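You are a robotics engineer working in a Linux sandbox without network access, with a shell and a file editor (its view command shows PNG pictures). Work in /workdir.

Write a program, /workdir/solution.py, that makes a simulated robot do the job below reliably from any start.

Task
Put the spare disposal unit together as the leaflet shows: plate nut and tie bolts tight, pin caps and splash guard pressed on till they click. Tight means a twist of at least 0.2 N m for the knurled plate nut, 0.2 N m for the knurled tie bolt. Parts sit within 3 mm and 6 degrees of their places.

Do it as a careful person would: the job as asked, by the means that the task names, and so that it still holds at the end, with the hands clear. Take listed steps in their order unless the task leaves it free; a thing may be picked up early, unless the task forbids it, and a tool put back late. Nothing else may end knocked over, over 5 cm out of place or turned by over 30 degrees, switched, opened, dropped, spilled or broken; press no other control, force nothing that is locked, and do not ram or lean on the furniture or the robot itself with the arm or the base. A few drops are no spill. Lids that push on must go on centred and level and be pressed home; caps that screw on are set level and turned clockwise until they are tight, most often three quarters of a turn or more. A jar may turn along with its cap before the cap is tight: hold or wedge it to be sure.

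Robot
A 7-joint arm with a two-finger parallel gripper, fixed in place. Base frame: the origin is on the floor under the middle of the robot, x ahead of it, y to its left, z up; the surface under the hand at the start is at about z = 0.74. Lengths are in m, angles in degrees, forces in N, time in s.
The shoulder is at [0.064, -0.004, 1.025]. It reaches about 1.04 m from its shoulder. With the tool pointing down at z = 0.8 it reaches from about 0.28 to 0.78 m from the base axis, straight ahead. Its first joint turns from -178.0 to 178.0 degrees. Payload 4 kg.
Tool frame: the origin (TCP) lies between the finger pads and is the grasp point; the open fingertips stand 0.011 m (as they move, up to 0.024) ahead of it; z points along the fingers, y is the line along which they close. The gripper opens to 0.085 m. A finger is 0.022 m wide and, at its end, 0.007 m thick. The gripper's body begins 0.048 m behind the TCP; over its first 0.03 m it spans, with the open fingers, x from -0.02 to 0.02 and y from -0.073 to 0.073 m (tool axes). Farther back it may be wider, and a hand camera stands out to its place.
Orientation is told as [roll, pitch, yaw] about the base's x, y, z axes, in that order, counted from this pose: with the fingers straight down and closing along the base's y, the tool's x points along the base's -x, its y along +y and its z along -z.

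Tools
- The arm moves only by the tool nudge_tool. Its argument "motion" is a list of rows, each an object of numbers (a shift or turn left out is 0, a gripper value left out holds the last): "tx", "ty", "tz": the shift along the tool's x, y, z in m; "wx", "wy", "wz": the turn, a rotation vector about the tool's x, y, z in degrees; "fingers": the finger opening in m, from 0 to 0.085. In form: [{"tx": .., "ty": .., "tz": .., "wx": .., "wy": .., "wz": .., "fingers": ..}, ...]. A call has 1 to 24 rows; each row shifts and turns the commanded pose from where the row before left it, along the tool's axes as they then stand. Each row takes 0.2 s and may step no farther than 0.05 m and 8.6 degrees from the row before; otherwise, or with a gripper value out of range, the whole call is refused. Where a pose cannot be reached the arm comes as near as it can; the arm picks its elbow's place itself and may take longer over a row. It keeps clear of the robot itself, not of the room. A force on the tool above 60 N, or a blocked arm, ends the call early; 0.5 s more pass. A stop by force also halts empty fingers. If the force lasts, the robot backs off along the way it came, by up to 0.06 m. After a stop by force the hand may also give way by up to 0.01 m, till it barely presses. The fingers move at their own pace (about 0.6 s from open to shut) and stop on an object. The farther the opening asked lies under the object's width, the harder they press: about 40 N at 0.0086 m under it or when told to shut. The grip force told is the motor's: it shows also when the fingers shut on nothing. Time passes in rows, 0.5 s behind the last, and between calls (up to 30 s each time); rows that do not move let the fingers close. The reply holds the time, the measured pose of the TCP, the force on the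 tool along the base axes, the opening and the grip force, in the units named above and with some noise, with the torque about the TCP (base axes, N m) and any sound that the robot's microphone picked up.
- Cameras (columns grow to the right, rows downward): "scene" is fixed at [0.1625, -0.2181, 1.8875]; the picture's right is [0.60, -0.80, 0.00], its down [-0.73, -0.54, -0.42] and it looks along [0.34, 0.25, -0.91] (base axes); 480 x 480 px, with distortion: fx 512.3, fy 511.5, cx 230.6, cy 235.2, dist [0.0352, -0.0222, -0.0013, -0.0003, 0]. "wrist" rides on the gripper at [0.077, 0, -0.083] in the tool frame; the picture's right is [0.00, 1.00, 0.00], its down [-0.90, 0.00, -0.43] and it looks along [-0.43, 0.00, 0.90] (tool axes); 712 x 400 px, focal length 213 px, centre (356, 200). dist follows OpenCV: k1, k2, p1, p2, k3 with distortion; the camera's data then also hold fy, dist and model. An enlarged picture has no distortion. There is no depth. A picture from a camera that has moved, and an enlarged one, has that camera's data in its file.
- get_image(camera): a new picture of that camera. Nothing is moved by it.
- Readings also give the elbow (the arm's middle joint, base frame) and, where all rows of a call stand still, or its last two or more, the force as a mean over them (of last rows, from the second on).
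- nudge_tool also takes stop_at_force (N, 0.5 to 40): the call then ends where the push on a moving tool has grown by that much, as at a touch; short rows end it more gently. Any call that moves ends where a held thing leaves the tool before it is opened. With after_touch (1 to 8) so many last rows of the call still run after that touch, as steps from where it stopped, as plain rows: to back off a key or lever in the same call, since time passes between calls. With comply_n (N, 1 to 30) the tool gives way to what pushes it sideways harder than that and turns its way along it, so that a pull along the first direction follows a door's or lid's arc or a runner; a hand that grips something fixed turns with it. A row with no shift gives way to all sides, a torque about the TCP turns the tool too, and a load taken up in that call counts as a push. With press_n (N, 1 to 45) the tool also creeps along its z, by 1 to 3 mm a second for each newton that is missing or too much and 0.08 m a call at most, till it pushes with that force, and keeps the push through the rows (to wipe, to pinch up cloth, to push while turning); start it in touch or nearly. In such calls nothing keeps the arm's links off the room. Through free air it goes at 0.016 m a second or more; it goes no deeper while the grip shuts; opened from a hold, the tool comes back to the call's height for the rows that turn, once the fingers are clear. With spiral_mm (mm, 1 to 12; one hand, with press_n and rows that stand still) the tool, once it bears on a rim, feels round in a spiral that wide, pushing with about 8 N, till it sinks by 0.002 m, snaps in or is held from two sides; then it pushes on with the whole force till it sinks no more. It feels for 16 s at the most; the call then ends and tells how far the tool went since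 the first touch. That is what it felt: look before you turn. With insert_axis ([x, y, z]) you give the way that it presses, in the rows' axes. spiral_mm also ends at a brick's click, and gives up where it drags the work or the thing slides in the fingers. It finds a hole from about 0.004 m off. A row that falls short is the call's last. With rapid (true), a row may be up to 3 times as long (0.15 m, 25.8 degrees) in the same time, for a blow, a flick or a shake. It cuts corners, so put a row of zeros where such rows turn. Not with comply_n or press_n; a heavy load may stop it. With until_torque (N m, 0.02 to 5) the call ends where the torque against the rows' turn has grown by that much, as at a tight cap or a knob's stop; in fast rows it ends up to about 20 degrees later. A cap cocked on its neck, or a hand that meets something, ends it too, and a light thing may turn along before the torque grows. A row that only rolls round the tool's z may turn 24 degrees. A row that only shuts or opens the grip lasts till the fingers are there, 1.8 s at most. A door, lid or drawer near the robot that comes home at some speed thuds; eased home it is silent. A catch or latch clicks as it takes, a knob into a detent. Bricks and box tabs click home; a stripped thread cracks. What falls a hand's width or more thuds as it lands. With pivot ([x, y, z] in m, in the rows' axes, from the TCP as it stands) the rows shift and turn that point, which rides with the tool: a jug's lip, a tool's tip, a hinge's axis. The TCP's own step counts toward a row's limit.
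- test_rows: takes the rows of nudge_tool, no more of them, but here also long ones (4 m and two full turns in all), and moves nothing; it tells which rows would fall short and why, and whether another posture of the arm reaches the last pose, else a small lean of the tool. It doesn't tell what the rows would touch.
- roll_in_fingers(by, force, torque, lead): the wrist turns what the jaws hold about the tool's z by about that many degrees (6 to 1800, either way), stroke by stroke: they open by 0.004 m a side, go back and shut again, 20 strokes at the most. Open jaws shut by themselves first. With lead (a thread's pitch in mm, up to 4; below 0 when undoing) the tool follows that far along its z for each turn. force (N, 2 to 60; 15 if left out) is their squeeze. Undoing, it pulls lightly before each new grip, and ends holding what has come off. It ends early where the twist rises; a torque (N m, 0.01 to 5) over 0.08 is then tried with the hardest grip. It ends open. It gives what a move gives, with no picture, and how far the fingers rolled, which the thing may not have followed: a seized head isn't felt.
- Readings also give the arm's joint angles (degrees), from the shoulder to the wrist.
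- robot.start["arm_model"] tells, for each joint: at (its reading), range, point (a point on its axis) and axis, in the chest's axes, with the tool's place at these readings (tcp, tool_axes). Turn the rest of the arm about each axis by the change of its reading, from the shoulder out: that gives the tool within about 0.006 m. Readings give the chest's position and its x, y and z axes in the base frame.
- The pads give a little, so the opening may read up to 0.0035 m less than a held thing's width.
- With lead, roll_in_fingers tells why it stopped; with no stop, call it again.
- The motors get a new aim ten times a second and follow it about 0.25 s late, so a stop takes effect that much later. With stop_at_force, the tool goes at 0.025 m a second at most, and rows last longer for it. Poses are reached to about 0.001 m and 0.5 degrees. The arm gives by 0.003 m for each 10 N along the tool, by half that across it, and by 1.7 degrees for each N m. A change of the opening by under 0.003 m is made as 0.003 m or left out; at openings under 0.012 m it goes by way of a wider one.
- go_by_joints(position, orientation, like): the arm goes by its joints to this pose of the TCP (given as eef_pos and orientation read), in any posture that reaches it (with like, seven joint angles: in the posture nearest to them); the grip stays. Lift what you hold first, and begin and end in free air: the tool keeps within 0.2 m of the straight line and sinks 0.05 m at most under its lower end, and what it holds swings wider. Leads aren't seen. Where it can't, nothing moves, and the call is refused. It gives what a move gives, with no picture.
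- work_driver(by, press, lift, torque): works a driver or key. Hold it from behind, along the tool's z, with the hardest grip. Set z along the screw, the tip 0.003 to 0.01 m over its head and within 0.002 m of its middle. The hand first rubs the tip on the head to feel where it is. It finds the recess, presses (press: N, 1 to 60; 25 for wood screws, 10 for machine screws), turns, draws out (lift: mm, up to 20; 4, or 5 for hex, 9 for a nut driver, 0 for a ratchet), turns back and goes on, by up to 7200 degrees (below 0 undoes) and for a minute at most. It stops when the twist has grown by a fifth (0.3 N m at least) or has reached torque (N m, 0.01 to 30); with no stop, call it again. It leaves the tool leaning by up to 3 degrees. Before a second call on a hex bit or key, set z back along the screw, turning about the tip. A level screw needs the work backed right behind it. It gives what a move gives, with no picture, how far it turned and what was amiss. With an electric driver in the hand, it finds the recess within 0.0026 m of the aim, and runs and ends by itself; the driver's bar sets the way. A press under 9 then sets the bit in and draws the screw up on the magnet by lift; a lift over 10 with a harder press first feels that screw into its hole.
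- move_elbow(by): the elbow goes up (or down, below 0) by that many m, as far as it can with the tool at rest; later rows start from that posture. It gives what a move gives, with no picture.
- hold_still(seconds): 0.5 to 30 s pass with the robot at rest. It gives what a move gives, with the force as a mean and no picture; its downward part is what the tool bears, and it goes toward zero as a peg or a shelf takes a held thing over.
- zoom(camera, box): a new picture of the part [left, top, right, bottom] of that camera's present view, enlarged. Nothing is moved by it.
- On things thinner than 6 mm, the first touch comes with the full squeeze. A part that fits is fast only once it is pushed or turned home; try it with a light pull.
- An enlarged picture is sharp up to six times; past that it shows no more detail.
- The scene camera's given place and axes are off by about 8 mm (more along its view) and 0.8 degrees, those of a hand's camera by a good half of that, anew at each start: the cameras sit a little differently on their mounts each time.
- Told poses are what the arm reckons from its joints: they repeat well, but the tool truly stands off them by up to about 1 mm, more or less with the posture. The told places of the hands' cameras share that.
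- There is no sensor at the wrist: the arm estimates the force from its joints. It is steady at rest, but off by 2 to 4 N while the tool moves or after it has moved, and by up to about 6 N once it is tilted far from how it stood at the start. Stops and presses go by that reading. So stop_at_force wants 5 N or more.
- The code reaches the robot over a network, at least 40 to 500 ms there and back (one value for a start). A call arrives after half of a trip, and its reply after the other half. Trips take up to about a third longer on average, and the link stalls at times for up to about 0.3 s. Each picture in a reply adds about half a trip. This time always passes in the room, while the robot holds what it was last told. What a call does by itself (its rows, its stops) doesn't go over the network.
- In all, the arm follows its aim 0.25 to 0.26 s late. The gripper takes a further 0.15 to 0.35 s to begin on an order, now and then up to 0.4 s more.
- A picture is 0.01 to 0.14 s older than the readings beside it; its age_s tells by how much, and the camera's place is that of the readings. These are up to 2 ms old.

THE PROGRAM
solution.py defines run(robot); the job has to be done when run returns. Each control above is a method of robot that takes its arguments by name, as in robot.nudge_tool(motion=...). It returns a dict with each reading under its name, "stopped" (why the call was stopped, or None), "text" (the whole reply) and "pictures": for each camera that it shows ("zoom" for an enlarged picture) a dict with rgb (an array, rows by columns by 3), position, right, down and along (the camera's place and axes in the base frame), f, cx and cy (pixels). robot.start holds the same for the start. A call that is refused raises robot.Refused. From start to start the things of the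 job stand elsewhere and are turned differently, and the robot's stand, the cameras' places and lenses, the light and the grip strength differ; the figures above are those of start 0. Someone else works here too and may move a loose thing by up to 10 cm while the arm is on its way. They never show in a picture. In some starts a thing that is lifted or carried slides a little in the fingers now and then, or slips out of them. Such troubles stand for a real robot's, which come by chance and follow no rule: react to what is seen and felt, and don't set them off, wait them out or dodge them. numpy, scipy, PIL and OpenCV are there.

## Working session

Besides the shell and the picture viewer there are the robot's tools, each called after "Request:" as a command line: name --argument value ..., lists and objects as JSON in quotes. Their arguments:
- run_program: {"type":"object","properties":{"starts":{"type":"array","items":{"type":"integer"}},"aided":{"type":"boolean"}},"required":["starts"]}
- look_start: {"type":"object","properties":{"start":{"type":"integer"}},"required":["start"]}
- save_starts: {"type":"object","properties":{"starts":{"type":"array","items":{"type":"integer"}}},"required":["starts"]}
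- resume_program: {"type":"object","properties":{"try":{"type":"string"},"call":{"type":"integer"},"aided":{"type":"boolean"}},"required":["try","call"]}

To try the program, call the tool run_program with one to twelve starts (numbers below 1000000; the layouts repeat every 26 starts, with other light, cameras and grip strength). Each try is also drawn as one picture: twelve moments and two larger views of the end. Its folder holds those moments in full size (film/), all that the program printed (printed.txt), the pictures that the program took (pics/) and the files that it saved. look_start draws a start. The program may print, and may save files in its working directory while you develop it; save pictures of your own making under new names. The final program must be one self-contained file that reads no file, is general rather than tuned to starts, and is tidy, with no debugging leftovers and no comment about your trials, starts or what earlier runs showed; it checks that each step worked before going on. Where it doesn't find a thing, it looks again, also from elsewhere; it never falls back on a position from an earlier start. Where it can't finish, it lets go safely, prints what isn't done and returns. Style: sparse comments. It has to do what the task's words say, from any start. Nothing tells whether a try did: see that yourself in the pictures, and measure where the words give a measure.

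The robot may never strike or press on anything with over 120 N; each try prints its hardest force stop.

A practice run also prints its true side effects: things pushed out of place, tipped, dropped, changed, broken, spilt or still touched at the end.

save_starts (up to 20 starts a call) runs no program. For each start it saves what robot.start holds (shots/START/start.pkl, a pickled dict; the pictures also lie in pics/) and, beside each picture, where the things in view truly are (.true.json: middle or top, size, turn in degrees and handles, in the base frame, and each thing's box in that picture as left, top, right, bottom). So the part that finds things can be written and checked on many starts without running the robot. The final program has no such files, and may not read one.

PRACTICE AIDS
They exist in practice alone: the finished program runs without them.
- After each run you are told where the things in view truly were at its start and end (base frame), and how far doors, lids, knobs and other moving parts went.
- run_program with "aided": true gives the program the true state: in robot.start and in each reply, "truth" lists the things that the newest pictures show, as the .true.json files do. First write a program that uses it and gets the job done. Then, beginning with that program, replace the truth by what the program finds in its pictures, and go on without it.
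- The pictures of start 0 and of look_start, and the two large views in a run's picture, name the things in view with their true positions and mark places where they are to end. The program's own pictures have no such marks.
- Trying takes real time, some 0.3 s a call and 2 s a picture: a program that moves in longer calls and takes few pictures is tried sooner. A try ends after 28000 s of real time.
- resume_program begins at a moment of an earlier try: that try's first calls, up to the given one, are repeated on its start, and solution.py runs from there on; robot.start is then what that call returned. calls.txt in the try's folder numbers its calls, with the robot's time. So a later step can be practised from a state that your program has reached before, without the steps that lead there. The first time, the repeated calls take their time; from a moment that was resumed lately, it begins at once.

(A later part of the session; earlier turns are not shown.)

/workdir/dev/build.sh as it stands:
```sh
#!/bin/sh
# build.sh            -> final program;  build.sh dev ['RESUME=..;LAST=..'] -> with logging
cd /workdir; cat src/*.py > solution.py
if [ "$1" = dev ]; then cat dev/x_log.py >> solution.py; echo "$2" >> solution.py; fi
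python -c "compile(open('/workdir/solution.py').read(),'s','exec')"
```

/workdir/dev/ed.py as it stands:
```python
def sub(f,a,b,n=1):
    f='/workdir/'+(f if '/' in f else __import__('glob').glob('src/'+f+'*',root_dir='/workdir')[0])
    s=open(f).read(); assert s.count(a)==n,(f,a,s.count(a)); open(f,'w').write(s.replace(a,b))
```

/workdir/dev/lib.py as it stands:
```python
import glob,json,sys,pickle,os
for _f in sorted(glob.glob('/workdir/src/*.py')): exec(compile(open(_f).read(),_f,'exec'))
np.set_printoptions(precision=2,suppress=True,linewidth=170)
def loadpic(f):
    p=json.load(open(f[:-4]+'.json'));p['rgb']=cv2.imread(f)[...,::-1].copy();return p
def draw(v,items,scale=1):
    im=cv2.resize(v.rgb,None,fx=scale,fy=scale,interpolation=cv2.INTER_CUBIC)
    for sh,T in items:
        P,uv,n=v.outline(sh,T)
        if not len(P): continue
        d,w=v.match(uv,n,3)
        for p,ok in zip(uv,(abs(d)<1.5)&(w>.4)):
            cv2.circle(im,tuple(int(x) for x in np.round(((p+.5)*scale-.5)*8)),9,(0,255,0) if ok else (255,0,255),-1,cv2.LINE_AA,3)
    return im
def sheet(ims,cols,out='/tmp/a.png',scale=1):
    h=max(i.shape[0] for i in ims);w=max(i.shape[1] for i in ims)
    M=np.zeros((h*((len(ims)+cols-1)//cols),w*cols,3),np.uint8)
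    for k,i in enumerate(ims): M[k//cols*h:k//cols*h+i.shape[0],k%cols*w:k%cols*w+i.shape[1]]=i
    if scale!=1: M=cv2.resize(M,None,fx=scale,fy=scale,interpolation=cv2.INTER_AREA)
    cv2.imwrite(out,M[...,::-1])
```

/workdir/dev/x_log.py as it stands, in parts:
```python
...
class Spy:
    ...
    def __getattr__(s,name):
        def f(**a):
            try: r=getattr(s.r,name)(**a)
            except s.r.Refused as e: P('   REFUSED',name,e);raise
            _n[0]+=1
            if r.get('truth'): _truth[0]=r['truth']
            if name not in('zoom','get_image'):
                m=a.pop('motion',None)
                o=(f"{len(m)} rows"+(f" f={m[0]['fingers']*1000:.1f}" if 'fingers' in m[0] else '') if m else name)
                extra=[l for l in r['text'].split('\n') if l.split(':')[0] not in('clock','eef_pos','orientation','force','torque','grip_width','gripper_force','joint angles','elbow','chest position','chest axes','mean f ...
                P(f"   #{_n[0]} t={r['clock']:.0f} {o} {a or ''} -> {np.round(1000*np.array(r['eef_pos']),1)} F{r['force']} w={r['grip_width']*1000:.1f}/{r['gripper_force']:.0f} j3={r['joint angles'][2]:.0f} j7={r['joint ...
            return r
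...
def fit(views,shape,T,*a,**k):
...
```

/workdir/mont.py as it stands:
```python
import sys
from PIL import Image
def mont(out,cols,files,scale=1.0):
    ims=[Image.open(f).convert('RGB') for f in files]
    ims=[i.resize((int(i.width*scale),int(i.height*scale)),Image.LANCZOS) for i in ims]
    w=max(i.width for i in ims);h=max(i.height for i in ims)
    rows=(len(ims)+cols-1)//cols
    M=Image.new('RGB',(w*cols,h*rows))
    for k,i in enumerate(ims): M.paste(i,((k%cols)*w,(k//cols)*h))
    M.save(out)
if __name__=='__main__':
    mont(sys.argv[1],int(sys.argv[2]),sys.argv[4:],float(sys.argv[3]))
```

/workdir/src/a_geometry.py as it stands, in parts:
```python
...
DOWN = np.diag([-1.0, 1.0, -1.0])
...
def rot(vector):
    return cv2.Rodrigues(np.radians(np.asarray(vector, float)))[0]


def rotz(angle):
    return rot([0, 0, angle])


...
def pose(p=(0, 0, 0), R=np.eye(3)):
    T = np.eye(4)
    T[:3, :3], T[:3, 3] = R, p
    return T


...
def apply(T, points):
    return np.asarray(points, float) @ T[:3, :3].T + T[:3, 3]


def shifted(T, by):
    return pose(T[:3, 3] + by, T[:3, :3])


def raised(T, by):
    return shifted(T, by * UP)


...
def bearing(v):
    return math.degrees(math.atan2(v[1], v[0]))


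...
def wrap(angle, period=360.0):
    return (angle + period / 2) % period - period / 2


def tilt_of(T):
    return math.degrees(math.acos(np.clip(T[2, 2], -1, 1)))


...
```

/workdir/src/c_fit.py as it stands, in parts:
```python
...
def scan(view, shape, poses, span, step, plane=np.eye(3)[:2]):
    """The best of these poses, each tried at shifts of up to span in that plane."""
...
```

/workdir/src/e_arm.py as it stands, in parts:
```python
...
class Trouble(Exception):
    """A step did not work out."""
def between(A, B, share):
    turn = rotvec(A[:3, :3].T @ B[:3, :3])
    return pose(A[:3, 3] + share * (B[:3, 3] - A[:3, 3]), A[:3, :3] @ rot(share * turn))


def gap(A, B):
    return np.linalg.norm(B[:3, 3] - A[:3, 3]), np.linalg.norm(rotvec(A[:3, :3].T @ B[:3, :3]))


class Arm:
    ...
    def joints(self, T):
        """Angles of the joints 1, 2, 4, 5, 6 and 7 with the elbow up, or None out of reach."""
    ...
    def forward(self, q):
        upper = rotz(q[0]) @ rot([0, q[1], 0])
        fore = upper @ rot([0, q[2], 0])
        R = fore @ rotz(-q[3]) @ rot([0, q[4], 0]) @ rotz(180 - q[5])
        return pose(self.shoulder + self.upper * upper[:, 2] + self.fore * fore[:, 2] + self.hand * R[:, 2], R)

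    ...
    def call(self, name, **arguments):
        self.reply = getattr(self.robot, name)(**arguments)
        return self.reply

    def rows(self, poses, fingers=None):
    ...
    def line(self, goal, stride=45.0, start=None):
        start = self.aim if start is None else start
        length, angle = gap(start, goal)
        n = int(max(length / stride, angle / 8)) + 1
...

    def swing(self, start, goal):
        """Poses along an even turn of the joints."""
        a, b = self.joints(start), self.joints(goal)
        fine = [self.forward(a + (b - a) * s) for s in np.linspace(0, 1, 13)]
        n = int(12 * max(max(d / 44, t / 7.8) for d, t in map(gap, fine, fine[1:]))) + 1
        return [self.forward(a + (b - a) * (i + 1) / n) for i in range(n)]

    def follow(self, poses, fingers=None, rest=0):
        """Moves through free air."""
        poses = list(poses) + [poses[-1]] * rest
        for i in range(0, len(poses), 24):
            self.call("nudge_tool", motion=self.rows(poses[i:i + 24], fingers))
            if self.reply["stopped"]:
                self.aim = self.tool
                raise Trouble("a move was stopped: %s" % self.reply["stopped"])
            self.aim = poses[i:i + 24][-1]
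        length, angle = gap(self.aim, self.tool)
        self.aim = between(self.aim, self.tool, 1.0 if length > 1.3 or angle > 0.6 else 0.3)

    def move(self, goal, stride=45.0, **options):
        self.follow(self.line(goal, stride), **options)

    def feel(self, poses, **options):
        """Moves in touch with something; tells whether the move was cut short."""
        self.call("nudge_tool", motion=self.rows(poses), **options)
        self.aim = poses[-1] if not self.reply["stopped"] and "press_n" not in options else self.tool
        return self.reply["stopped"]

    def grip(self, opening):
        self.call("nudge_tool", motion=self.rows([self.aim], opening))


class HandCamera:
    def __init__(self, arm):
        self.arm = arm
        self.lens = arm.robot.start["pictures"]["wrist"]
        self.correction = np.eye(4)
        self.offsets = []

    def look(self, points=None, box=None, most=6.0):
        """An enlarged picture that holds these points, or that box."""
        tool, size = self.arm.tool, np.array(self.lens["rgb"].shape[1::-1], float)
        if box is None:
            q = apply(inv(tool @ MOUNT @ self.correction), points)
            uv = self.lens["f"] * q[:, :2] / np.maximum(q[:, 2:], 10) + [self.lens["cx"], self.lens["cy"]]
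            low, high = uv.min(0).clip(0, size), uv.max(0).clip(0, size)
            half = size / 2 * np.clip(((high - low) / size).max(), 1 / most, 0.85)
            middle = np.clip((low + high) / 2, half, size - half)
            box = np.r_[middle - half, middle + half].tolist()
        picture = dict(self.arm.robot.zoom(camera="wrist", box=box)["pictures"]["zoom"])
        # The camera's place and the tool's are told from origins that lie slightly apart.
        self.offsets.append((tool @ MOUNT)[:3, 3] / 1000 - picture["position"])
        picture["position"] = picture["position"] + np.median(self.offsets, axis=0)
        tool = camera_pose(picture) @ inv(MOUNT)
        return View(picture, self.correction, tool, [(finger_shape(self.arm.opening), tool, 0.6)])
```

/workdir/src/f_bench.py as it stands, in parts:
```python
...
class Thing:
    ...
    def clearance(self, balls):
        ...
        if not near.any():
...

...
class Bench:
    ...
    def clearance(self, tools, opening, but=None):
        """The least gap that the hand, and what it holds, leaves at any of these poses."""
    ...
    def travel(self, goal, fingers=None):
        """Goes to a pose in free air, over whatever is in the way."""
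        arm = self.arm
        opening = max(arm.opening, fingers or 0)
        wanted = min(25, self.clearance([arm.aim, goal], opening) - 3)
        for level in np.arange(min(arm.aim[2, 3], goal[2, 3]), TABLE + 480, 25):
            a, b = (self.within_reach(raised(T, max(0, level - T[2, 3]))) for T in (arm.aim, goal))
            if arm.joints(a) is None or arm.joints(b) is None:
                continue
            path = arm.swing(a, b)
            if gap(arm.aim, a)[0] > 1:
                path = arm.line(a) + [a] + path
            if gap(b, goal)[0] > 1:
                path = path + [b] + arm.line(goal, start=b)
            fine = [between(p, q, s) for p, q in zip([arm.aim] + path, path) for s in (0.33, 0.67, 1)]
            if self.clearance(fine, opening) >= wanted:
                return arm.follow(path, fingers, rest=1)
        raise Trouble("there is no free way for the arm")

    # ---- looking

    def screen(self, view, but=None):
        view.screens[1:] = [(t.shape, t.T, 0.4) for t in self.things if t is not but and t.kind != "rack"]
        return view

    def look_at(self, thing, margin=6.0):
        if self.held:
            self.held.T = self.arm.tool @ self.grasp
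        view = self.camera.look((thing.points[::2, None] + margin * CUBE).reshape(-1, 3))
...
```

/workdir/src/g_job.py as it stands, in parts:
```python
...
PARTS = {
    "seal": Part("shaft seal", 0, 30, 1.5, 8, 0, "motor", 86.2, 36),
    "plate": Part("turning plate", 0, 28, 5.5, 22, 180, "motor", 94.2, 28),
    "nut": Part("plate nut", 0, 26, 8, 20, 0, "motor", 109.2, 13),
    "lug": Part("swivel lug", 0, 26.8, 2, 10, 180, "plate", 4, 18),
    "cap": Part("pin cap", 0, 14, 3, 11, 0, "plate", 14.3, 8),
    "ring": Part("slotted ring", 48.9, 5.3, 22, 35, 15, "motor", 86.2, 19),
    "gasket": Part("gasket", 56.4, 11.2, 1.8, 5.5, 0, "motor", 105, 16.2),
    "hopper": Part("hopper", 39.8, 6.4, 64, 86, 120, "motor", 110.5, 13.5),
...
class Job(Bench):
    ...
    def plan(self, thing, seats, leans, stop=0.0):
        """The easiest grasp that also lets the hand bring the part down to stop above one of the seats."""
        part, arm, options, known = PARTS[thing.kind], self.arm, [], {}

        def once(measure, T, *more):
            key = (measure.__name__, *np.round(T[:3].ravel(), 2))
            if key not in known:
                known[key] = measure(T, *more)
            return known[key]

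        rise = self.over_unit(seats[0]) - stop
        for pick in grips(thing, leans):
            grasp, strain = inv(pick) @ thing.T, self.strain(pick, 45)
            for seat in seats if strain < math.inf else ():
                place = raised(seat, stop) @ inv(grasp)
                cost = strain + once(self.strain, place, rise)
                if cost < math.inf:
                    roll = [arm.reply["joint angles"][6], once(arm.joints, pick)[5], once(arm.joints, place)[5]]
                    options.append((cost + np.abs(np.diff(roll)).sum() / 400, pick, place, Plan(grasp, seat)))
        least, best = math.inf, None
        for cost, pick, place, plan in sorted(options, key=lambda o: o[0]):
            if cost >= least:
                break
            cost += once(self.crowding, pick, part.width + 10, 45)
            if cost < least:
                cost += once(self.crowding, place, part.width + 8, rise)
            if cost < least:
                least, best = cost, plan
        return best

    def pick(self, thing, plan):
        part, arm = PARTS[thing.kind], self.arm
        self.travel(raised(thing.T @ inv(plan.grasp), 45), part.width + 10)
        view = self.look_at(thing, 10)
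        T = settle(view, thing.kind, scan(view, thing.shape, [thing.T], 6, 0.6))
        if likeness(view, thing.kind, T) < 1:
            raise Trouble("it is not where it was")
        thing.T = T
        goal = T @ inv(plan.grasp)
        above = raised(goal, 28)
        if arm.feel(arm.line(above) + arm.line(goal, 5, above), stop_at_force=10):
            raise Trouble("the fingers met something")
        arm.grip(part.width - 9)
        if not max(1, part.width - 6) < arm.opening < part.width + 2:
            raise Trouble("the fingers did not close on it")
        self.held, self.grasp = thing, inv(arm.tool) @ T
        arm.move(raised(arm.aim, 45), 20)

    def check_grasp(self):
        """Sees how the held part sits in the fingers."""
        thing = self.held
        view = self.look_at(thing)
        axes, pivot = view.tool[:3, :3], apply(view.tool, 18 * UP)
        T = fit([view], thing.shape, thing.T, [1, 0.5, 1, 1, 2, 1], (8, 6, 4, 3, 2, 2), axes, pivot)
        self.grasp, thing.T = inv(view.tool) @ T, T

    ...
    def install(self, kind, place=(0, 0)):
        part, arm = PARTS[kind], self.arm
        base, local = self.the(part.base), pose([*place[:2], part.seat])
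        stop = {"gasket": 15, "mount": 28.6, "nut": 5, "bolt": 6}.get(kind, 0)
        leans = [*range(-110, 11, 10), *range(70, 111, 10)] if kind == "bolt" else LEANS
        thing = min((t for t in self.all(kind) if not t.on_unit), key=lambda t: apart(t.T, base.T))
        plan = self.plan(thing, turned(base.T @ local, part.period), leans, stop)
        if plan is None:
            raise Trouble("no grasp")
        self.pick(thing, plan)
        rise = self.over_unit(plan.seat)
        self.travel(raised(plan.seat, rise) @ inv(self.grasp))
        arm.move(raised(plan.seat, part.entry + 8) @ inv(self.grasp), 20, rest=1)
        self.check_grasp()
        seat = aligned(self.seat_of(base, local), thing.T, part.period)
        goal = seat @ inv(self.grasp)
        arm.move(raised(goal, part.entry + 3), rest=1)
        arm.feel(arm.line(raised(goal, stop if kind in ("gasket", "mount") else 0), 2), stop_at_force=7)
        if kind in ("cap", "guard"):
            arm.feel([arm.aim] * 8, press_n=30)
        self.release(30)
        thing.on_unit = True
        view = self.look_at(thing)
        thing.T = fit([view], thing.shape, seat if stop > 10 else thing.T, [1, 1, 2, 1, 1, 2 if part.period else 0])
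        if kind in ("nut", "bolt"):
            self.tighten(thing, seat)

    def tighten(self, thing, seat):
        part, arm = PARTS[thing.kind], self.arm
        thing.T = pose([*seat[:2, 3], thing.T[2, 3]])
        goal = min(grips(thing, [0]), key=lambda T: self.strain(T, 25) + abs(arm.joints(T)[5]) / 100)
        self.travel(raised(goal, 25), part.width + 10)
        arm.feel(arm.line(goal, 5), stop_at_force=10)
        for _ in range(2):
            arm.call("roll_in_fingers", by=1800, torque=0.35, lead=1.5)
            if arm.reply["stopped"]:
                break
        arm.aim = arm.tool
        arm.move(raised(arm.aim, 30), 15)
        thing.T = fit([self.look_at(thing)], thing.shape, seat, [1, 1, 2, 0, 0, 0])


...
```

```bash
cd /workdir; sed -n '8,$p' runs/009_start0/out.txt | cut -c1-420 | head -75; tail -3 runs/009_start0/calls.txt | cut -c1-200
```

```text
 stock 7.6s motor[536 142 801] missing ['hopper', 'block', 'guard', 'gasket', 'ring', 'mount', 'plate', 'bolt', 'nut', 'seal', 'cap', 'lug']
   #15 t=27 18 rows  -> [510.5 146.7 913.2] F[-0.1, -0.5, 0.3] w=85.2/0 j3=28 j7=55 joints allow a turn about the tool's z of: [270.0, -190.0] 
   #17 t=31 13 rows  -> [510.6 146.6 928.4] F[0.3, 0.8, 0.3] w=85.2/0 j3=2 j7=138 joints allow a turn about the tool's z of: [360.0, -90.0] 
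   #19 t=37 24 rows  -> [510.1 146.1 917. ] F[-0.2, 1.0, 1.5] w=85.2/0 j3=50 j7=-25 joints allow a turn about the tool's z of: [180.0, -280.0] 
   #20 t=40 11 rows  -> [510.2 146.2 914. ] F[-0.3, -1.2, 0.5] w=85.2/0 j3=70 j7=-91 joints allow a turn about the tool's z of: [100.0, -360.0] 
   #22 t=43 13 rows  -> [510.2 146.5 939.4] F[0.9, 0.4, -0.7] w=85.2/0 j3=45 j7=-13 joints allow a turn about the tool's z of: [190.0, -260.0] 
 calib [-0.77  2.37  0.36] [ 0.28  0.21 -0.24] [524.47 150.03 739.95] tilt 0.0 yaw -89.9
 stock 1.1s gasket[605 459 756] rack[605 459 746] missing ['hopper', 'block', 'guard', 'ring', 'mount', 'plate', 'bolt', 'nut', 'seal', 'cap', 'lug']
 stock 42.9s leaflet[783 425 870] hopper[652 -75 782] block[379 -50 760] guard[ 613 -303  746] ring[450 419 756] mount[ 435 -316  744] plate[602 298 749] bolt[506 -94 747] bolt[528 -31 749] bolt[ 431 -197  749] nut[691 165 748] seal[337 489 745] cap[485 315 746] cap[429 536 745] lug[382  75 745] lug[353 370 745] missing []
== install seal (call 23, real 82)
 plan seal [336.52 488.59 740.69] tilt 0.0 yaw -0.0 pick lean 0 q=[ 60.  51.  81.  -0.  48. -15.] place lean 0 q=[ 18.  36.  94.   0.  50. -18.] 0.3s
   #24 t=77 12 rows f=40.0  -> [336.2 488.8 809.2] F[0.8, 0.0, -0.1] w=40.4/0 j3=26 j7=2 joints allow a turn about the tool's z of: [200.0, -230.0] 
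 fit#25 pick seal [336.14 488.79 740.27] tilt 0.0 yaw 0.0 d=[-0.38 -0.41 -0.42] tool d=[-0.56  0.02  0.42] r=[-0.  0.  0.] ag=0.86 n=273
   #26 t=80 7 rows {'stop_at_force': 10} -> [336.7 488.4 766. ] F[-0.1, 0.3, 1.7] w=40.4/0 j3=25 j7=4 joints allow a turn about the tool's z of: [200.0, -230.0] 
   #27 t=81 1 rows f=21.0  -> [336.4 488.6 766. ] F[-0.1, 0.4, 1.8] w=26.8/22 j3=25 j7=4 joints allow a turn about the tool's z of: [200.0, -230.0] 
   #28 t=82 3 rows  -> [336.7 488.4 811. ] F[0.9, 0.1, -0.8] w=26.8/22 j3=26 j7=2 joints allow a turn about the tool's z of: [200.0, -230.0] 
   #29 t=86 14 rows  -> [525.1 149.  901.4] F[0.1, 0.8, 0.8] w=26.8/22 j3=41 j7=6 joints allow a turn about the tool's z of: [210.0, -240.0] 
   #30 t=87 2 rows  -> [525.2 149.6 895.4] F[-0.6, 0.9, 1.0] w=26.8/22 j3=41 j7=6 joints allow a turn about the tool's z of: [210.0, -240.0] 
 fit#31 check_grasp seal [525.08 149.62 869.13] tilt 0.6 yaw -44.9 d=[-0.13 -0.14 -0.5 ] tool d=[-0.13  0.14  0.5 ] r=[ 0.11 -0.38  0.  ] ag=0.82 n=203
 fit#32 seat_of motor [524.49 150.17 740.  ] tilt 0.0 yaw -89.9 d=[0.01 0.14 0.05] tool d=[ 0.01 -0.14 -0.05] r=[-0.  0.  0.] ag=0.89 n=751
   #33 t=89 2 rows  -> [524.  150.5 891.3] F[-0.9, 0.3, 1.2] w=26.8/22 j3=41 j7=6 joints allow a turn about the tool's z of: [210.0, -240.0] 
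   #34 t=91 20 rows {'stop_at_force': 7} -> [524.6 150.1 886.1] F[-1.1, -0.4, 2.2] w=26.8/22 j3=40 j7=6 joints allow a turn about the tool's z of: [210.0, -240.0]| stopped in row 6: the force on the tool changed by as much as was asked; the commanded pose now lies on the row's line, as far along as the tool got STOP=stopped in row 6: the force on the tool changed by as much as was asked; the commanded pose now lies o
   #35 t=92 1 rows f=38.0  -> [524.6 150.1 886.1] F[-0.7, 0.1, 1.5] w=38.0/0 j3=40 j7=6 joints allow a turn about the tool's z of: [210.0, -240.0] 
   #36 t=93 3 rows  -> [523.9 149.9 916.3] F[-0.1, 0.2, -0.5] w=38.0/0 j3=41 j7=4 joints allow a turn about the tool's z of: [210.0, -240.0] 
 fit#37 install seal [524.71 150.17 859.99] tilt 0.1 yaw -44.9 d=[ 0.07 -0.06  0.11] tool d=[ 0.07  0.06 -0.11] r=[ 0.02 -0.04  0.  ] ag=0.14 n=261
 truth [([525.0, 150.0, 829.0], 68.0)]
== install plate (call 37, real 106)
 plan plate [602.5  298.23 738.4 ] tilt 0.0 yaw 8.6 pick lean 0 q=[29. 58. 65. -0. 57. 10.] place lean 0 q=[ 18.  35.  93.   0.  51. -78.] 0.2s
   #38 t=97 10 rows f=38.0  -> [602.9 298.3 812.6] F[0.0, -0.3, -0.8] w=38.0/0 j3=27 j7=25 joints allow a turn about the tool's z of: [220.0, -190.0] 
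 fit#39 pick plate [601.69 297.91 739.38] tilt 0.0 yaw 8.7 d=[0.39 0.28 0.98] tool d=[ 0.48  0.02 -0.98] r=[ 0.   -0.   -0.09] ag=0.88 n=476
   #40 t=100 7 rows {'stop_at_force': 10} -> [602.1 297.5 768.3] F[0.1, -0.1, -0.1] w=38.0/0 j3=27 j7=26 joints allow a turn about the tool's z of: [220.0, -190.0] 
   #41 t=101 1 rows f=19.0  -> [601.9 297.4 768.5] F[0.3, -0.2, -0.1] w=26.0/27 j3=27 j7=26 joints allow a turn about the tool's z of: [220.0, -190.0] 
   #42 t=102 3 rows  -> [601.5 297.5 813.2] F[-0.9, -0.8, -3.5] w=26.0/27 j3=27 j7=25 joints allow a turn about the tool's z of: [220.0, -190.0] 
   #43 t=107 20 rows  -> [524.1 149.7 908.6] F[0.7, -0.9, -0.8] w=26.0/28 j3=55 j7=-48 joints allow a turn about the tool's z of: [150.0, -300.0] 
   #44 t=108 2 rows  -> [524.3 149.8 899.7] F[1.0, -0.5, -1.6] w=26.0/28 j3=54 j7=-47 joints allow a turn about the tool's z of: [150.0, -300.0] 
 fit#45 check_grasp plate [525.   149.58 871.47] tilt 0.5 yaw -89.7 d=[-0.09 -0.53  0.86] tool d=[ 0.42  0.33 -0.86] r=[ 0.25  0.27 -0.33] ag=0.60 n=371
 fit#46 seat_of motor [524.42 150.28 740.01] tilt 0.0 yaw -89.9 d=[-0.05  0.25  0.05] tool d=[-0.24 -0.08 -0.05] r=[-0.  0.  0.] ag=0.88 n=412
   #47 t=110 2 rows  -> [524.9 150.5 892.9] F[0.2, 0.4, -1.3] w=26.0/27 j3=54 j7=-48 joints allow a turn about the tool's z of: [150.0, -300.0] 
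   #48 t=114 16 rows {'stop_at_force': 7} -> [523.6 151.3 862.9] F[-0.5, -0.5, -0.7] w=26.0/27 j3=53 j7=-45 joints allow a turn about the tool's z of: [150.0, -300.0] 
   #49 t=115 1 rows f=36.0  -> [523.7 151.3 863.1] F[-0.5, -0.6, 1.4] w=36.4/0 j3=53 j7=-45 joints allow a turn about the tool's z of: [150.0, -300.0] 
   #50 t=116 3 rows  -> [523.9 150.8 892.9] F[0.3, -0.5, 0.6] w=36.4/0 j3=54 j7=-47 joints allow a turn about the tool's z of: [150.0, -300.0] 
 fit#51 install plate [523.92 150.63 833.92] tilt 1.0 yaw -90.1 d=[-0.02 -0.26 -0.72] tool d=[0.21 0.15 0.72] r=[-0.1   0.8   0.01] ag=0.51 n=395
 truth [([525.0, 151.0, 844.0], 97.0)]
== install nut (call 51, real 126)
 plan nut [690.97 164.56 738.2 ] tilt 0.0 yaw 0.0 pick lean 0 q=[ 15.  62.  55.  -0.  63. -45.] place lean 0 q=[ 18.  34.  92.   0.  54. -48.] 0.5s
   #52 t=120 9 rows f=36.0  -> [690.6 164.7 815.6] F[0.6, -0.2, 0.4] w=36.4/0 j3=42 j7=-25 joints allow a turn about the tool's z of: [160.0, -230.0] 
 fit#53 pick nut [689.29 165.19 738.3 ] tilt 0.0 yaw 0.0 d=[0.12 0.03 0.1 ] tool d=[ 0.09 -0.08 -0.1 ] r=[0. 0. 0.] ag=0.63 n=229
   #54 t=123 7 rows {'stop_at_force': 10} -> [689.5 165.  771. ] F[1.5, 1.0, 0.2] w=36.4/0 j3=41 j7=-24 joints allow a turn about the tool's z of: [160.0, -240.0] 
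   #55 t=124 1 rows f=17.0  -> [689.5 165.2 770.9] F[1.5, 1.0, 0.2] w=25.6/36 j3=41 j7=-24 joints allow a turn about the tool's z of: [160.0, -240.0] 
   #56 t=125 3 rows  -> [689.6 165.3 815.8] F[0.0, -0.1, 0.2] w=25.6/36 j3=42 j7=-26 joints allow a turn about the tool's z of: [160.0, -230.0] 
   #57 t=128 9 rows  -> [524.5 149.9 912.5] F[1.5, 1.1, 0.0] w=25.6/36 j3=48 j7=-22 joints allow a turn about the tool's z of: [180.0, -270.0] 
   #58 t=129 2 rows  -> [524.9 150.2 902.8] F[0.8, 0.6, 0.9] w=25.6/36 j3=47 j7=-21 joints allow a turn about the tool's z of: [180.0, -270.0] 
 fit#59 check_grasp nut [525.32 149.87 871.1 ] tilt 0.3 yaw 0.0 d=[ 0.43 -0.19  1.  ] tool d=[ 0.46 -0.06 -0.99] r=[ 0.05 -0.35 -0.  ] ag=0.70 n=184
 fit#60 seat_of motor [524.31 150.15 739.87] tilt 0.0 yaw -89.9 d=[-0.16  0.12 -0.08] tool d=[-0.21 -0.02  0.08] r=[-0.  0.  0.] ag=0.90 n=639
   #61 t=131 2 rows  -> [523.9 150.2 897.1] F[0.3, -0.4, 0.4] w=25.6/36 j3=47 j7=-22 joints allow a turn about the tool's z of: [180.0, -270.0] 
   #62 t=133 9 rows {'stop_at_force': 7} -> [523.5 150.9 888.8] F[0.2, 0.2, 1.7] w=25.6/36 j3=47 j7=-21 joints allow a turn about the tool's z of: [180.0, -270.0]| stopped in row 8: the force on the tool changed by as much as was asked; the commanded pose now lies on the row's line, as far along as the tool got STOP=stopped in row 8: the force on the tool changed by as much as was asked; the commanded pose now lies o
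   #63 t=134 1 rows f=34.0  -> [524.  150.1 888.8] F[0.2, 0.3, 1.1] w=34.5/0 j3=47 j7=-21 joints allow a turn about the tool's z of: [180.0, -270.0] 
   #64 t=136 3 rows  -> [524.1 150.6 919.5] F[0.4, 1.0, 0.2] w=34.5/0 j3=48 j7=-23 joints allow a turn about the tool's z of: [180.0, -270.0] 
 fit#65 install nut [524.24 150.22 857.81] tilt 0.6 yaw 0.1 d=[ 0.34 -0.25  0.61] tool d=[ 0.43  0.05 -0.6 ] r=[-0.18  0.32 -0.  ] ag=0.80 n=169
== tighten nut (call 65, real 140)
   #66 t=138 7 rows f=36.0  -> [524.3 149.5 915.2] F[0.6, 0.5, 0.6] w=34.5/0 j3=36 j7=16 joints allow a turn about the tool's z of: [220.0, -230.0] 
   #67 t=140 6 rows {'stop_at_force': 10} -> [524.3 150.1 889.3] F[1.5, 0.5, 0.9] w=34.5/0 j3=35 j7=17 joints allow a turn about the tool's z of: [220.0, -230.0] 
   #68 t=203 roll_in_fingers {'by': 1800, 'torque': 0.35, 'lead': 1.5} -> [524.6 150.4 886.7] F[0.5, 0.2, 1.3] w=38.4/0 j3=55 j7=-172 fingers rolled: 920.0| strokes: 6 
   #69 t=262 roll_in_fingers {'by': 1800, 'torque': 0.35, 'lead': 1.5} -> [524.4 150.7 884.5] F[-0.5, -0.4, -1.0] w=38.4/0 j3=51 j7=-174 fingers rolled: 720.0| strokes: 5 
   #70 t=264 3 rows  -> [524.6 150.7 914.4] F[-0.1, 0.1, 0.4] w=38.4/0 j3=57 j7=-173 joints allow a turn about the tool's z of: [20.0, -360.0] 
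 fit#71 tighten nut [524.5  150.09 848.58] tilt 0.0 yaw 0.0 d=[ 0.2  -0.06 -0.49] tool d=[-0.2  -0.04  0.49] r=[-0.  0. -0.] ag=0.32 n=68
 truth [([525.0, 150.0, 861.0], -68.0)]
== install lug (call 71, real 253)
 plan lug [381.64  75.22 740.15] tilt 0.0 yaw 140.1 pick lean 0 q=[ 13.  34. 128.  -0.  18. -53.] place lean 1 q=[  15.   34.   95.    1.   50. -106.] 0.0s
   #72 t=266 24 rows f=36.8  -> [502.6 135.3 910.1] F[-0.6, -0.3, 0.0] w=38.4/0 j3=119 j7=-175 out of reach, approached as far as the arm can: row 6 (row 6: joint 6, 7 at its end (1 is at the shoulder); short by 0.004 m and 7.0 degrees)| joints allow a turn about the tool's z of: [0.0, -360.0] 
   #73 t=267 8 rows f=36.8  -> [502.1 133.6 910.4] F[-0.3, -0.4, -0.3] w=38.4/0 j3=119 j7=-175 out of reach, approached as far as the arm can: row 1 (row 1: joint 6, 7 at its end (1 is at the shoulder); short by 0.006 m and 7.0 degrees)| joints allow a turn about the tool's z of: [0.0, -360.0] 
 fit#74 pick lug [381.04  75.14 740.03] tilt 0.0 yaw 140.2 d=[ 0.   -0.09 -0.12] tool d=[-0.06 -0.06  0.12] r=[-0.    0.   -0.09] ag=0.82 n=165
   REFUSED nudge_tool the rows must be a list of 1 to 24 entries
Traceback (most recent call last):
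  File "solution.py", line 1256, in run
72 266.5 s nudge_tool
73 267.4 s nudge_tool
74 267.6 s zoom
```

```bash
cd /workdir/runs/009_start0; python ../../mont.py /tmp/a.png 3 0.9 f031* f045* f046* f051* f065* f071*
```

```text
(no output)
```

View /tmp/a.png

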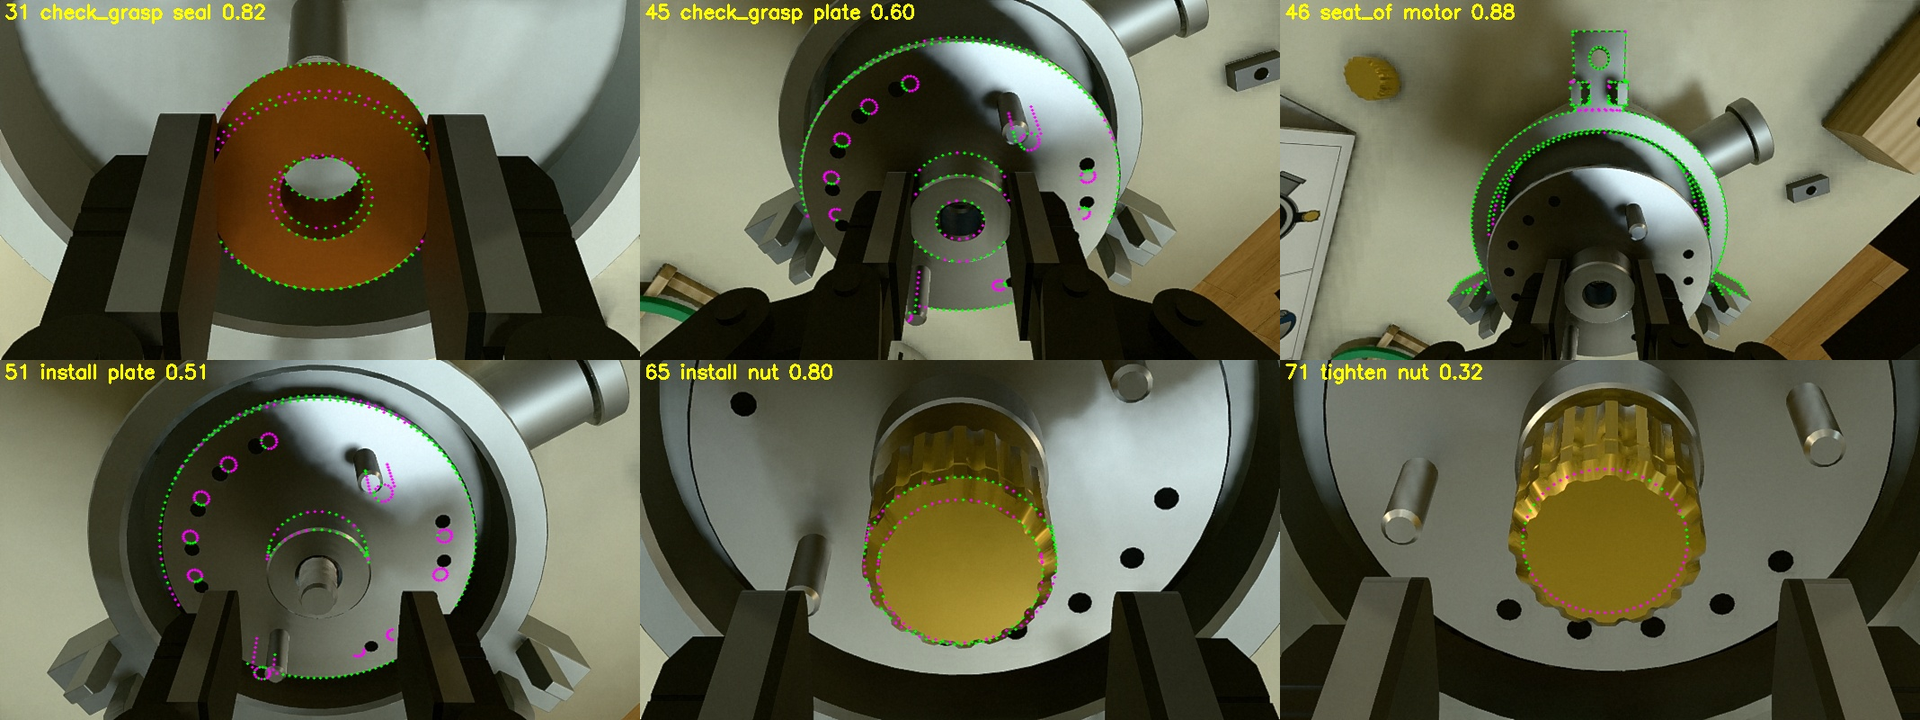

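```bash
cd /workdir/dev; python - <<'E'
from ed import sub
sub('e_','''        """Angles of the joints 1, 2, 4, 5, 6 and 7 with the elbow up, or None out of reach."""''','''        """Joint angles with the elbow up, or None out of reach."""''')
sub('e_','''        return np.array([bearing(wrist), math.degrees(lift), math.degrees(bend), -bearing(R[:, 2]), tilt_of(R),
''','''        return np.array([bearing(wrist), math.degrees(lift), 0, math.degrees(bend), -bearing(R[:, 2]), tilt_of(R),
''')
sub('e_','''        fore = upper @ rot([0, q[2], 0])
        R = fore @ rotz(-q[3]) @ rot([0, q[4], 0]) @ rotz(180 - q[5])
''','''        fore = upper @ rotz(-q[2]) @ rot([0, q[3], 0])
        R = fore @ rotz(-q[4]) @ rot([0, q[5], 0]) @ rotz(180 - q[6])
''')
sub('e_','min(q[2] - 15, 141 - q[2], 125 - abs(q[3]), q[4] - 12, 113 - q[4], 165 - abs(q[5]))','min(q[3] - 15, 141 - q[3], 125 - abs(q[4]), q[5] - 12, 113 - q[5], 165 - abs(q[6]))')
E
cat > t1.py <<'E'
from lib import *
class R: pass
for s in (0,1,5,14,18,19):
    r=R();r.start=pickle.load(open(f'/workdir/shots/{s}/start.pkl','rb'));a=Arm(r);m=r.start['arm_model']
    def poe(q):
        T=np.eye(4)
        for p,ax,q0,qq in zip(m['point'],m['axis'],m['at'],q):
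            p=1000*np.array(p);Rr=rot(np.array(ax)*(qq-q0));T=T@pose(p-Rr@p,Rr)
        return apply(T,1000*np.array(m['tcp']))+1000*np.array(r.start['chest position'])
    q=np.array(r.start['joint angles']);q2=q+[10,5,40,-10,30,10,20]
    print(q,a.joints(a.tool),a.forward(q2)[:3,3]-poe(q2),a.shoulder,r.start['chest axes'][0])
print(m['range'])
E
python t1.py; grep -n "go_by" exp*.py; grep -h "go_by" -B1 ../runs/00[2-5]*/calls.txt | head
```

```text
[ 44.3  19.7   0.6  78.1  -0.2  82.3 136.3] [ 44.11  19.7    0.    78.05   0.07  82.32 135.88] [-5.96 -5.14  3.67] [  59.9    0.1 1024.8] [1.0, 0.0004, 0.0]
[  -0.7    7.6   31.9   82.7   -4.1   90.7 -147.6] [ -27.29    7.46    0.     81.86   -0.18   90.55 -152.61] [-13.12   5.51   2.82] [  60.     0.  1024.8] [1.0, 0.0004, 0.0]
[ -23.4   13.7   22.8   74.8   -5.3   92.8 -134.7] [ -39.93   13.59    0.     74.05   -0.09   92.57 -140.18] [-9.27  8.18  3.92] [  60.    -0.1 1024.7] [1.0, -0.0002, 0.0]
[89.5  8.  -1.4 85.8  0.2 86.2 89.1] [90.86  7.95  0.   85.79 -0.   86.26 89.14] [-0.2  -7.97  1.94] [  60.     0.1 1024.7] [1.0, 0.0, 0.0]
[87.2  7.6 -1.4 84.1  0.3 88.1 91.5] [88.53  7.55  0.   84.23  0.1  88.12 91.46] [-0.57 -7.94  2.  ] [  60.     0.  1024.9] [1.0, 0.0, 0.0]
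[ -6.3  17.2 -43.4  82.   11.8  85.4 143.3] [ 25.22  12.63   0.    83.05  -0.    84.32 154.78] [ 0.88 -1.18 -0.05] [  60.     0.1 1024.8] [1.0, 0.0004, 0.0]
[[-175.0, 175.0], [-126.0, 126.0], [-175.0, 175.0], [2.0, 145.0], [-175.0, 175.0], [-117.0, 117.0], [-175.0, 175.0]]
exp2.py:34:        s.last=s.r.go_by_joints(position=G[:3,3].tolist(),orientation=Rot.from_matrix(G[:3,:3]@R0).as_euler('xyz',degrees=True).tolist(),like=s.ik(G).tolist())
1 4.1 s go_by_joints
--
43 47.8 s nudge_tool
44 53.2 s go_by_joints
--
48 57.2 s nudge_tool
49 62.6 s go_by_joints
--
53 66.9 s nudge_tool
54 80.3 s go_by_joints
```

```bash
cd /workdir/dev; python - <<'E'
from ed import sub
s=open('../src/e_arm.py').read()
a=s.index('    def swing(');b=s.index('\n\nclass HandCamera')
s=s[:a]+'''    def swing(self, start, goal):
        """The poses that go() passes on its way from start, which is near the present pose."""
        a, b = np.array(self.reply["joint angles"]), self.joints(goal)
        if self.joints(self.aim) is not None:
            a += wrap(self.joints(start) - self.joints(self.aim))
        error = start[:3, 3] - self.forward(a)[:3, 3]
        shares = np.linspace(0, 1, int(np.abs(b - a) @ [0.8, 0.8, 0.5, 0.6, 0.3, 0.4, 0.1]) + 2)
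        return [shifted(self.forward(a + s * (b - a)), (1 - s) * error) for s in shares]

    def go(self, goal):
        angles = Rotation.from_matrix(goal[:3, :3] @ DOWN).as_euler("xyz", degrees=True)
        self.call("go_by_joints", position=(goal[:3, 3] / 1000).tolist(), orientation=angles.tolist(),
                  like=self.joints(goal).tolist())
        self.arrive(goal)

    def arrive(self, goal):
        length, angle = gap(goal, self.tool)
        self.aim = self.tool if length > 1.6 or angle > 0.8 else goal
        if self.reply["stopped"] or length > 20 or angle > 6:
            raise Trouble("a move fell short (%s)" % (self.reply["stopped"] or "out of reach"))

    def move(self, goal, stride=30.0, fingers=None):
        """Moves straight through free air."""
        poses = self.line(goal, stride) + [goal]
        for batch in itertools.batched(poses, 24):
            self.call("nudge_tool", motion=self.rows(batch, fingers))
            self.arrive(batch[-1])

    def feel(self, poses, force):
        """Moves till it meets that force; tells whether it did."""
        for batch in itertools.batched(poses, 24):
            if self.call("nudge_tool", motion=self.rows(batch), stop_at_force=force)["stopped"]:
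                way = [between(a, b, s) for a, b in zip([self.aim, *batch], batch) for s in np.linspace(0, 1, 20)]
                self.aim = min(way, key=lambda T: gap(T, self.tool)[0])
                return True
            self.aim = batch[-1]
        return False

    def grip(self, opening):
        self.call("nudge_tool", motion=self.rows([self.aim], opening))
'''+s[b:]
open('../src/e_arm.py','w').write(s)
s=open('../src/f_bench.py').read()
a=s.index('            path = arm.swing(a, b)');b=s.index('        raise Trouble("there is no free way')
s=s[:a]+'''            if self.clearance(arm.line(a, 10) + arm.swing(a, b) + arm.line(goal, 10, b), opening) >= wanted:
                break
        else:
            raise Trouble("there is no free way for the arm")
        if gap(arm.aim, a)[0] > 1 or fingers and abs(fingers - arm.opening) > 2:
            arm.move(a, fingers=fingers)
        arm.go(b)
        arm.move(goal)
'''+s[s.index('\n    # ---- looking'):]
open('../src/f_bench.py','w').write(s)
sub('g_','once(arm.joints, pick)[5], once(arm.joints, place)[5]','once(arm.joints, pick)[6], once(arm.joints, place)[6]')
sub('g_','abs(arm.joints(T)[5]) / 100','abs(arm.joints(T)[6]) / 100')
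sub('g_','stop_at_force=10','10',2)
sub('g_','stop_at_force=7','7')
sub('g_',', 20, rest=1)',', 20)')
sub('g_',', rest=1)',')')
sub('g_','arm.feel([arm.aim] * 8, press_n=30)','arm.feel(arm.line(raised(goal, -14), 1.2), 28)')
sub('g_','''        T = fit([view], thing.shape, thing.T, [1, 0.5, 1, 1, 2, 1], (8, 6, 4, 3, 2, 2), axes, pivot)
''','''        turns = range(-12, 13, 2) if thing.kind == "plate" else [0]
        T = scan(view, thing.shape, [thing.T @ pose(R=rotz(a)) for a in turns], 1.5, 0.3, axes[:, :2].T)
        T = fit([view], thing.shape, T, [1, 0.5, 1, 1, 2, 1], (8, 6, 4, 3, 2, 2), axes, pivot)
''')
sub('g_','for _ in range(2):\n            arm.call("roll','for _ in range(5):\n            arm.call("roll')
sub('g_','''            if arm.reply["stopped"]:
                break''','''            if arm.reply["stopped"] or "twist" in arm.reply["text"] or "tight" in arm.reply["text"]:
                break''')
sub('g_','"motor", 86.2, 36','"motor", 85, 37');sub('g_','94.2, 28','93, 29');sub('g_','109.2, 13','108, 14');sub('g_','86.2, 19','85, 20');sub('g_','105, 16.2','105, 15')
sub('g_','"gasket": 15,','"gasket": 13.8,')
sub('g_','arm.grip(part.width - 9)','arm.grip(part.width - (4 if thing.kind == "seal" else 9))')
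sub('dev/x_log.py',"'mean force','truth')","'mean force','truth',\"joints allow a turn about the tool's z of\")")
sub('dev/x_log.py',"'| '.join(extra)[:400],'STOP='+str(r['stopped']) if r['stopped'] else '')","'| '.join(extra).replace(\": the force on the tool changed by as much as was asked; the commanded pose now lies on the row's line, as far along as the tool got\",' (force)')[:400],'STOP' if r['stopped'] else '',[k for k in r if k not in s.start and k!='mean force'] or '')")
E
./build.sh dev 'RESUME="/workdir/runs/009_start0/state51.pkl"'
```

```text
(no output)
```

Request:
resume_program --try "009_start0" --call 51 --aided true

```text
start 0: the program ran to its end; ended at 334 s after 30 calls; force stops 0; side effects: none; picture: runs/010_start0/film.png
truly, at the start (base frame, m): shaft seal middle [0.337, 0.489, 0.744], turned 115.0 degrees; turning plate middle [0.603, 0.298, 0.751], turned -171.0 degrees; swivel lug middle [0.382, 0.075, 0.745], turned -40.0 degrees; swivel lug middle [0.354, 0.37, 0.745], turned -10.0 degrees; slotted ring middle [0.451, 0.419, 0.757], turned 179.0 degrees; green gasket middle [0.605, 0.46, 0.755], turned -100.0 degrees; black hopper middle [0.637, -0.054, 0.783], turned -172.0 degrees; mounting ring middle [0.435, -0.316, 0.744], turned -5.0 degrees; knurled plate nut middle [0.691, 0.164, 0.75], turned 135.0 degrees; splash guard middle [0.613, -0.303, 0.748], turned 148.0 degrees; red pin cap middle [0.486, 0.315, 0.745], turned -180.0 degrees; red pin cap middle [0.43, 0.537, 0.745], turned 90.0 degrees; knurled tie bolt middle [0.506, -0.093, 0.748], turned 137.0 degrees; knurled tie bolt middle [0.525, -0.03, 0.748], turned -25.0 degrees; knurled tie bolt middle [0.432, -0.198, 0.748], turned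 -140.0 degrees; disposal unit motor middle [0.511, 0.145, 0.802], turned -90.0 degrees
truly, at the end (base frame, m): turning plate middle [0.525, 0.15, 0.844], turned 96.0 degrees; swivel lug middle [0.343, 0.122, 0.745], turned -42.0 degrees; slotted ring middle [0.451, 0.419, 0.757], turned 179.0 degrees; green gasket middle [0.605, 0.46, 0.755], turned -100.0 degrees; black hopper middle [0.637, -0.054, 0.783], turned -172.0 degrees; mounting ring middle [0.435, -0.316, 0.744], turned -5.0 degrees; knurled plate nut middle [0.525, 0.15, 0.859], turned 125.0 degrees; splash guard middle [0.613, -0.303, 0.748], turned 148.0 degrees; red pin cap middle [0.43, 0.537, 0.745], turned 90.0 degrees; knurled tie bolt middle [0.506, -0.093, 0.748], turned 137.0 degrees; knurled tie bolt middle [0.525, -0.03, 0.748], turned -25.0 degrees; knurled tie bolt middle [0.432, -0.198, 0.748], turned -140.0 degrees; bolt block middle [0.38, -0.05, 0.76], turned -90.0 degrees; disposal unit motor middle [0.511, 0.145, 0.802], turned -90.0 degrees; ring rest middle [0.605, 0.46, 0.746], turned -100.0 degrees
line 1229, in wrapped
    try: r=f(self,*a,**k)
           ~^^^^^^^^^^^^^
  File "solution.py", line 1134, in install
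    self.pick(thing, plan)
    ~~~~~~~~~^^^^^^^^^^^^^
  File "solution.py", line 1093, in pick
    raise Trouble("it is not where it was")
<run_path>.Trouble: it is not where it was
```

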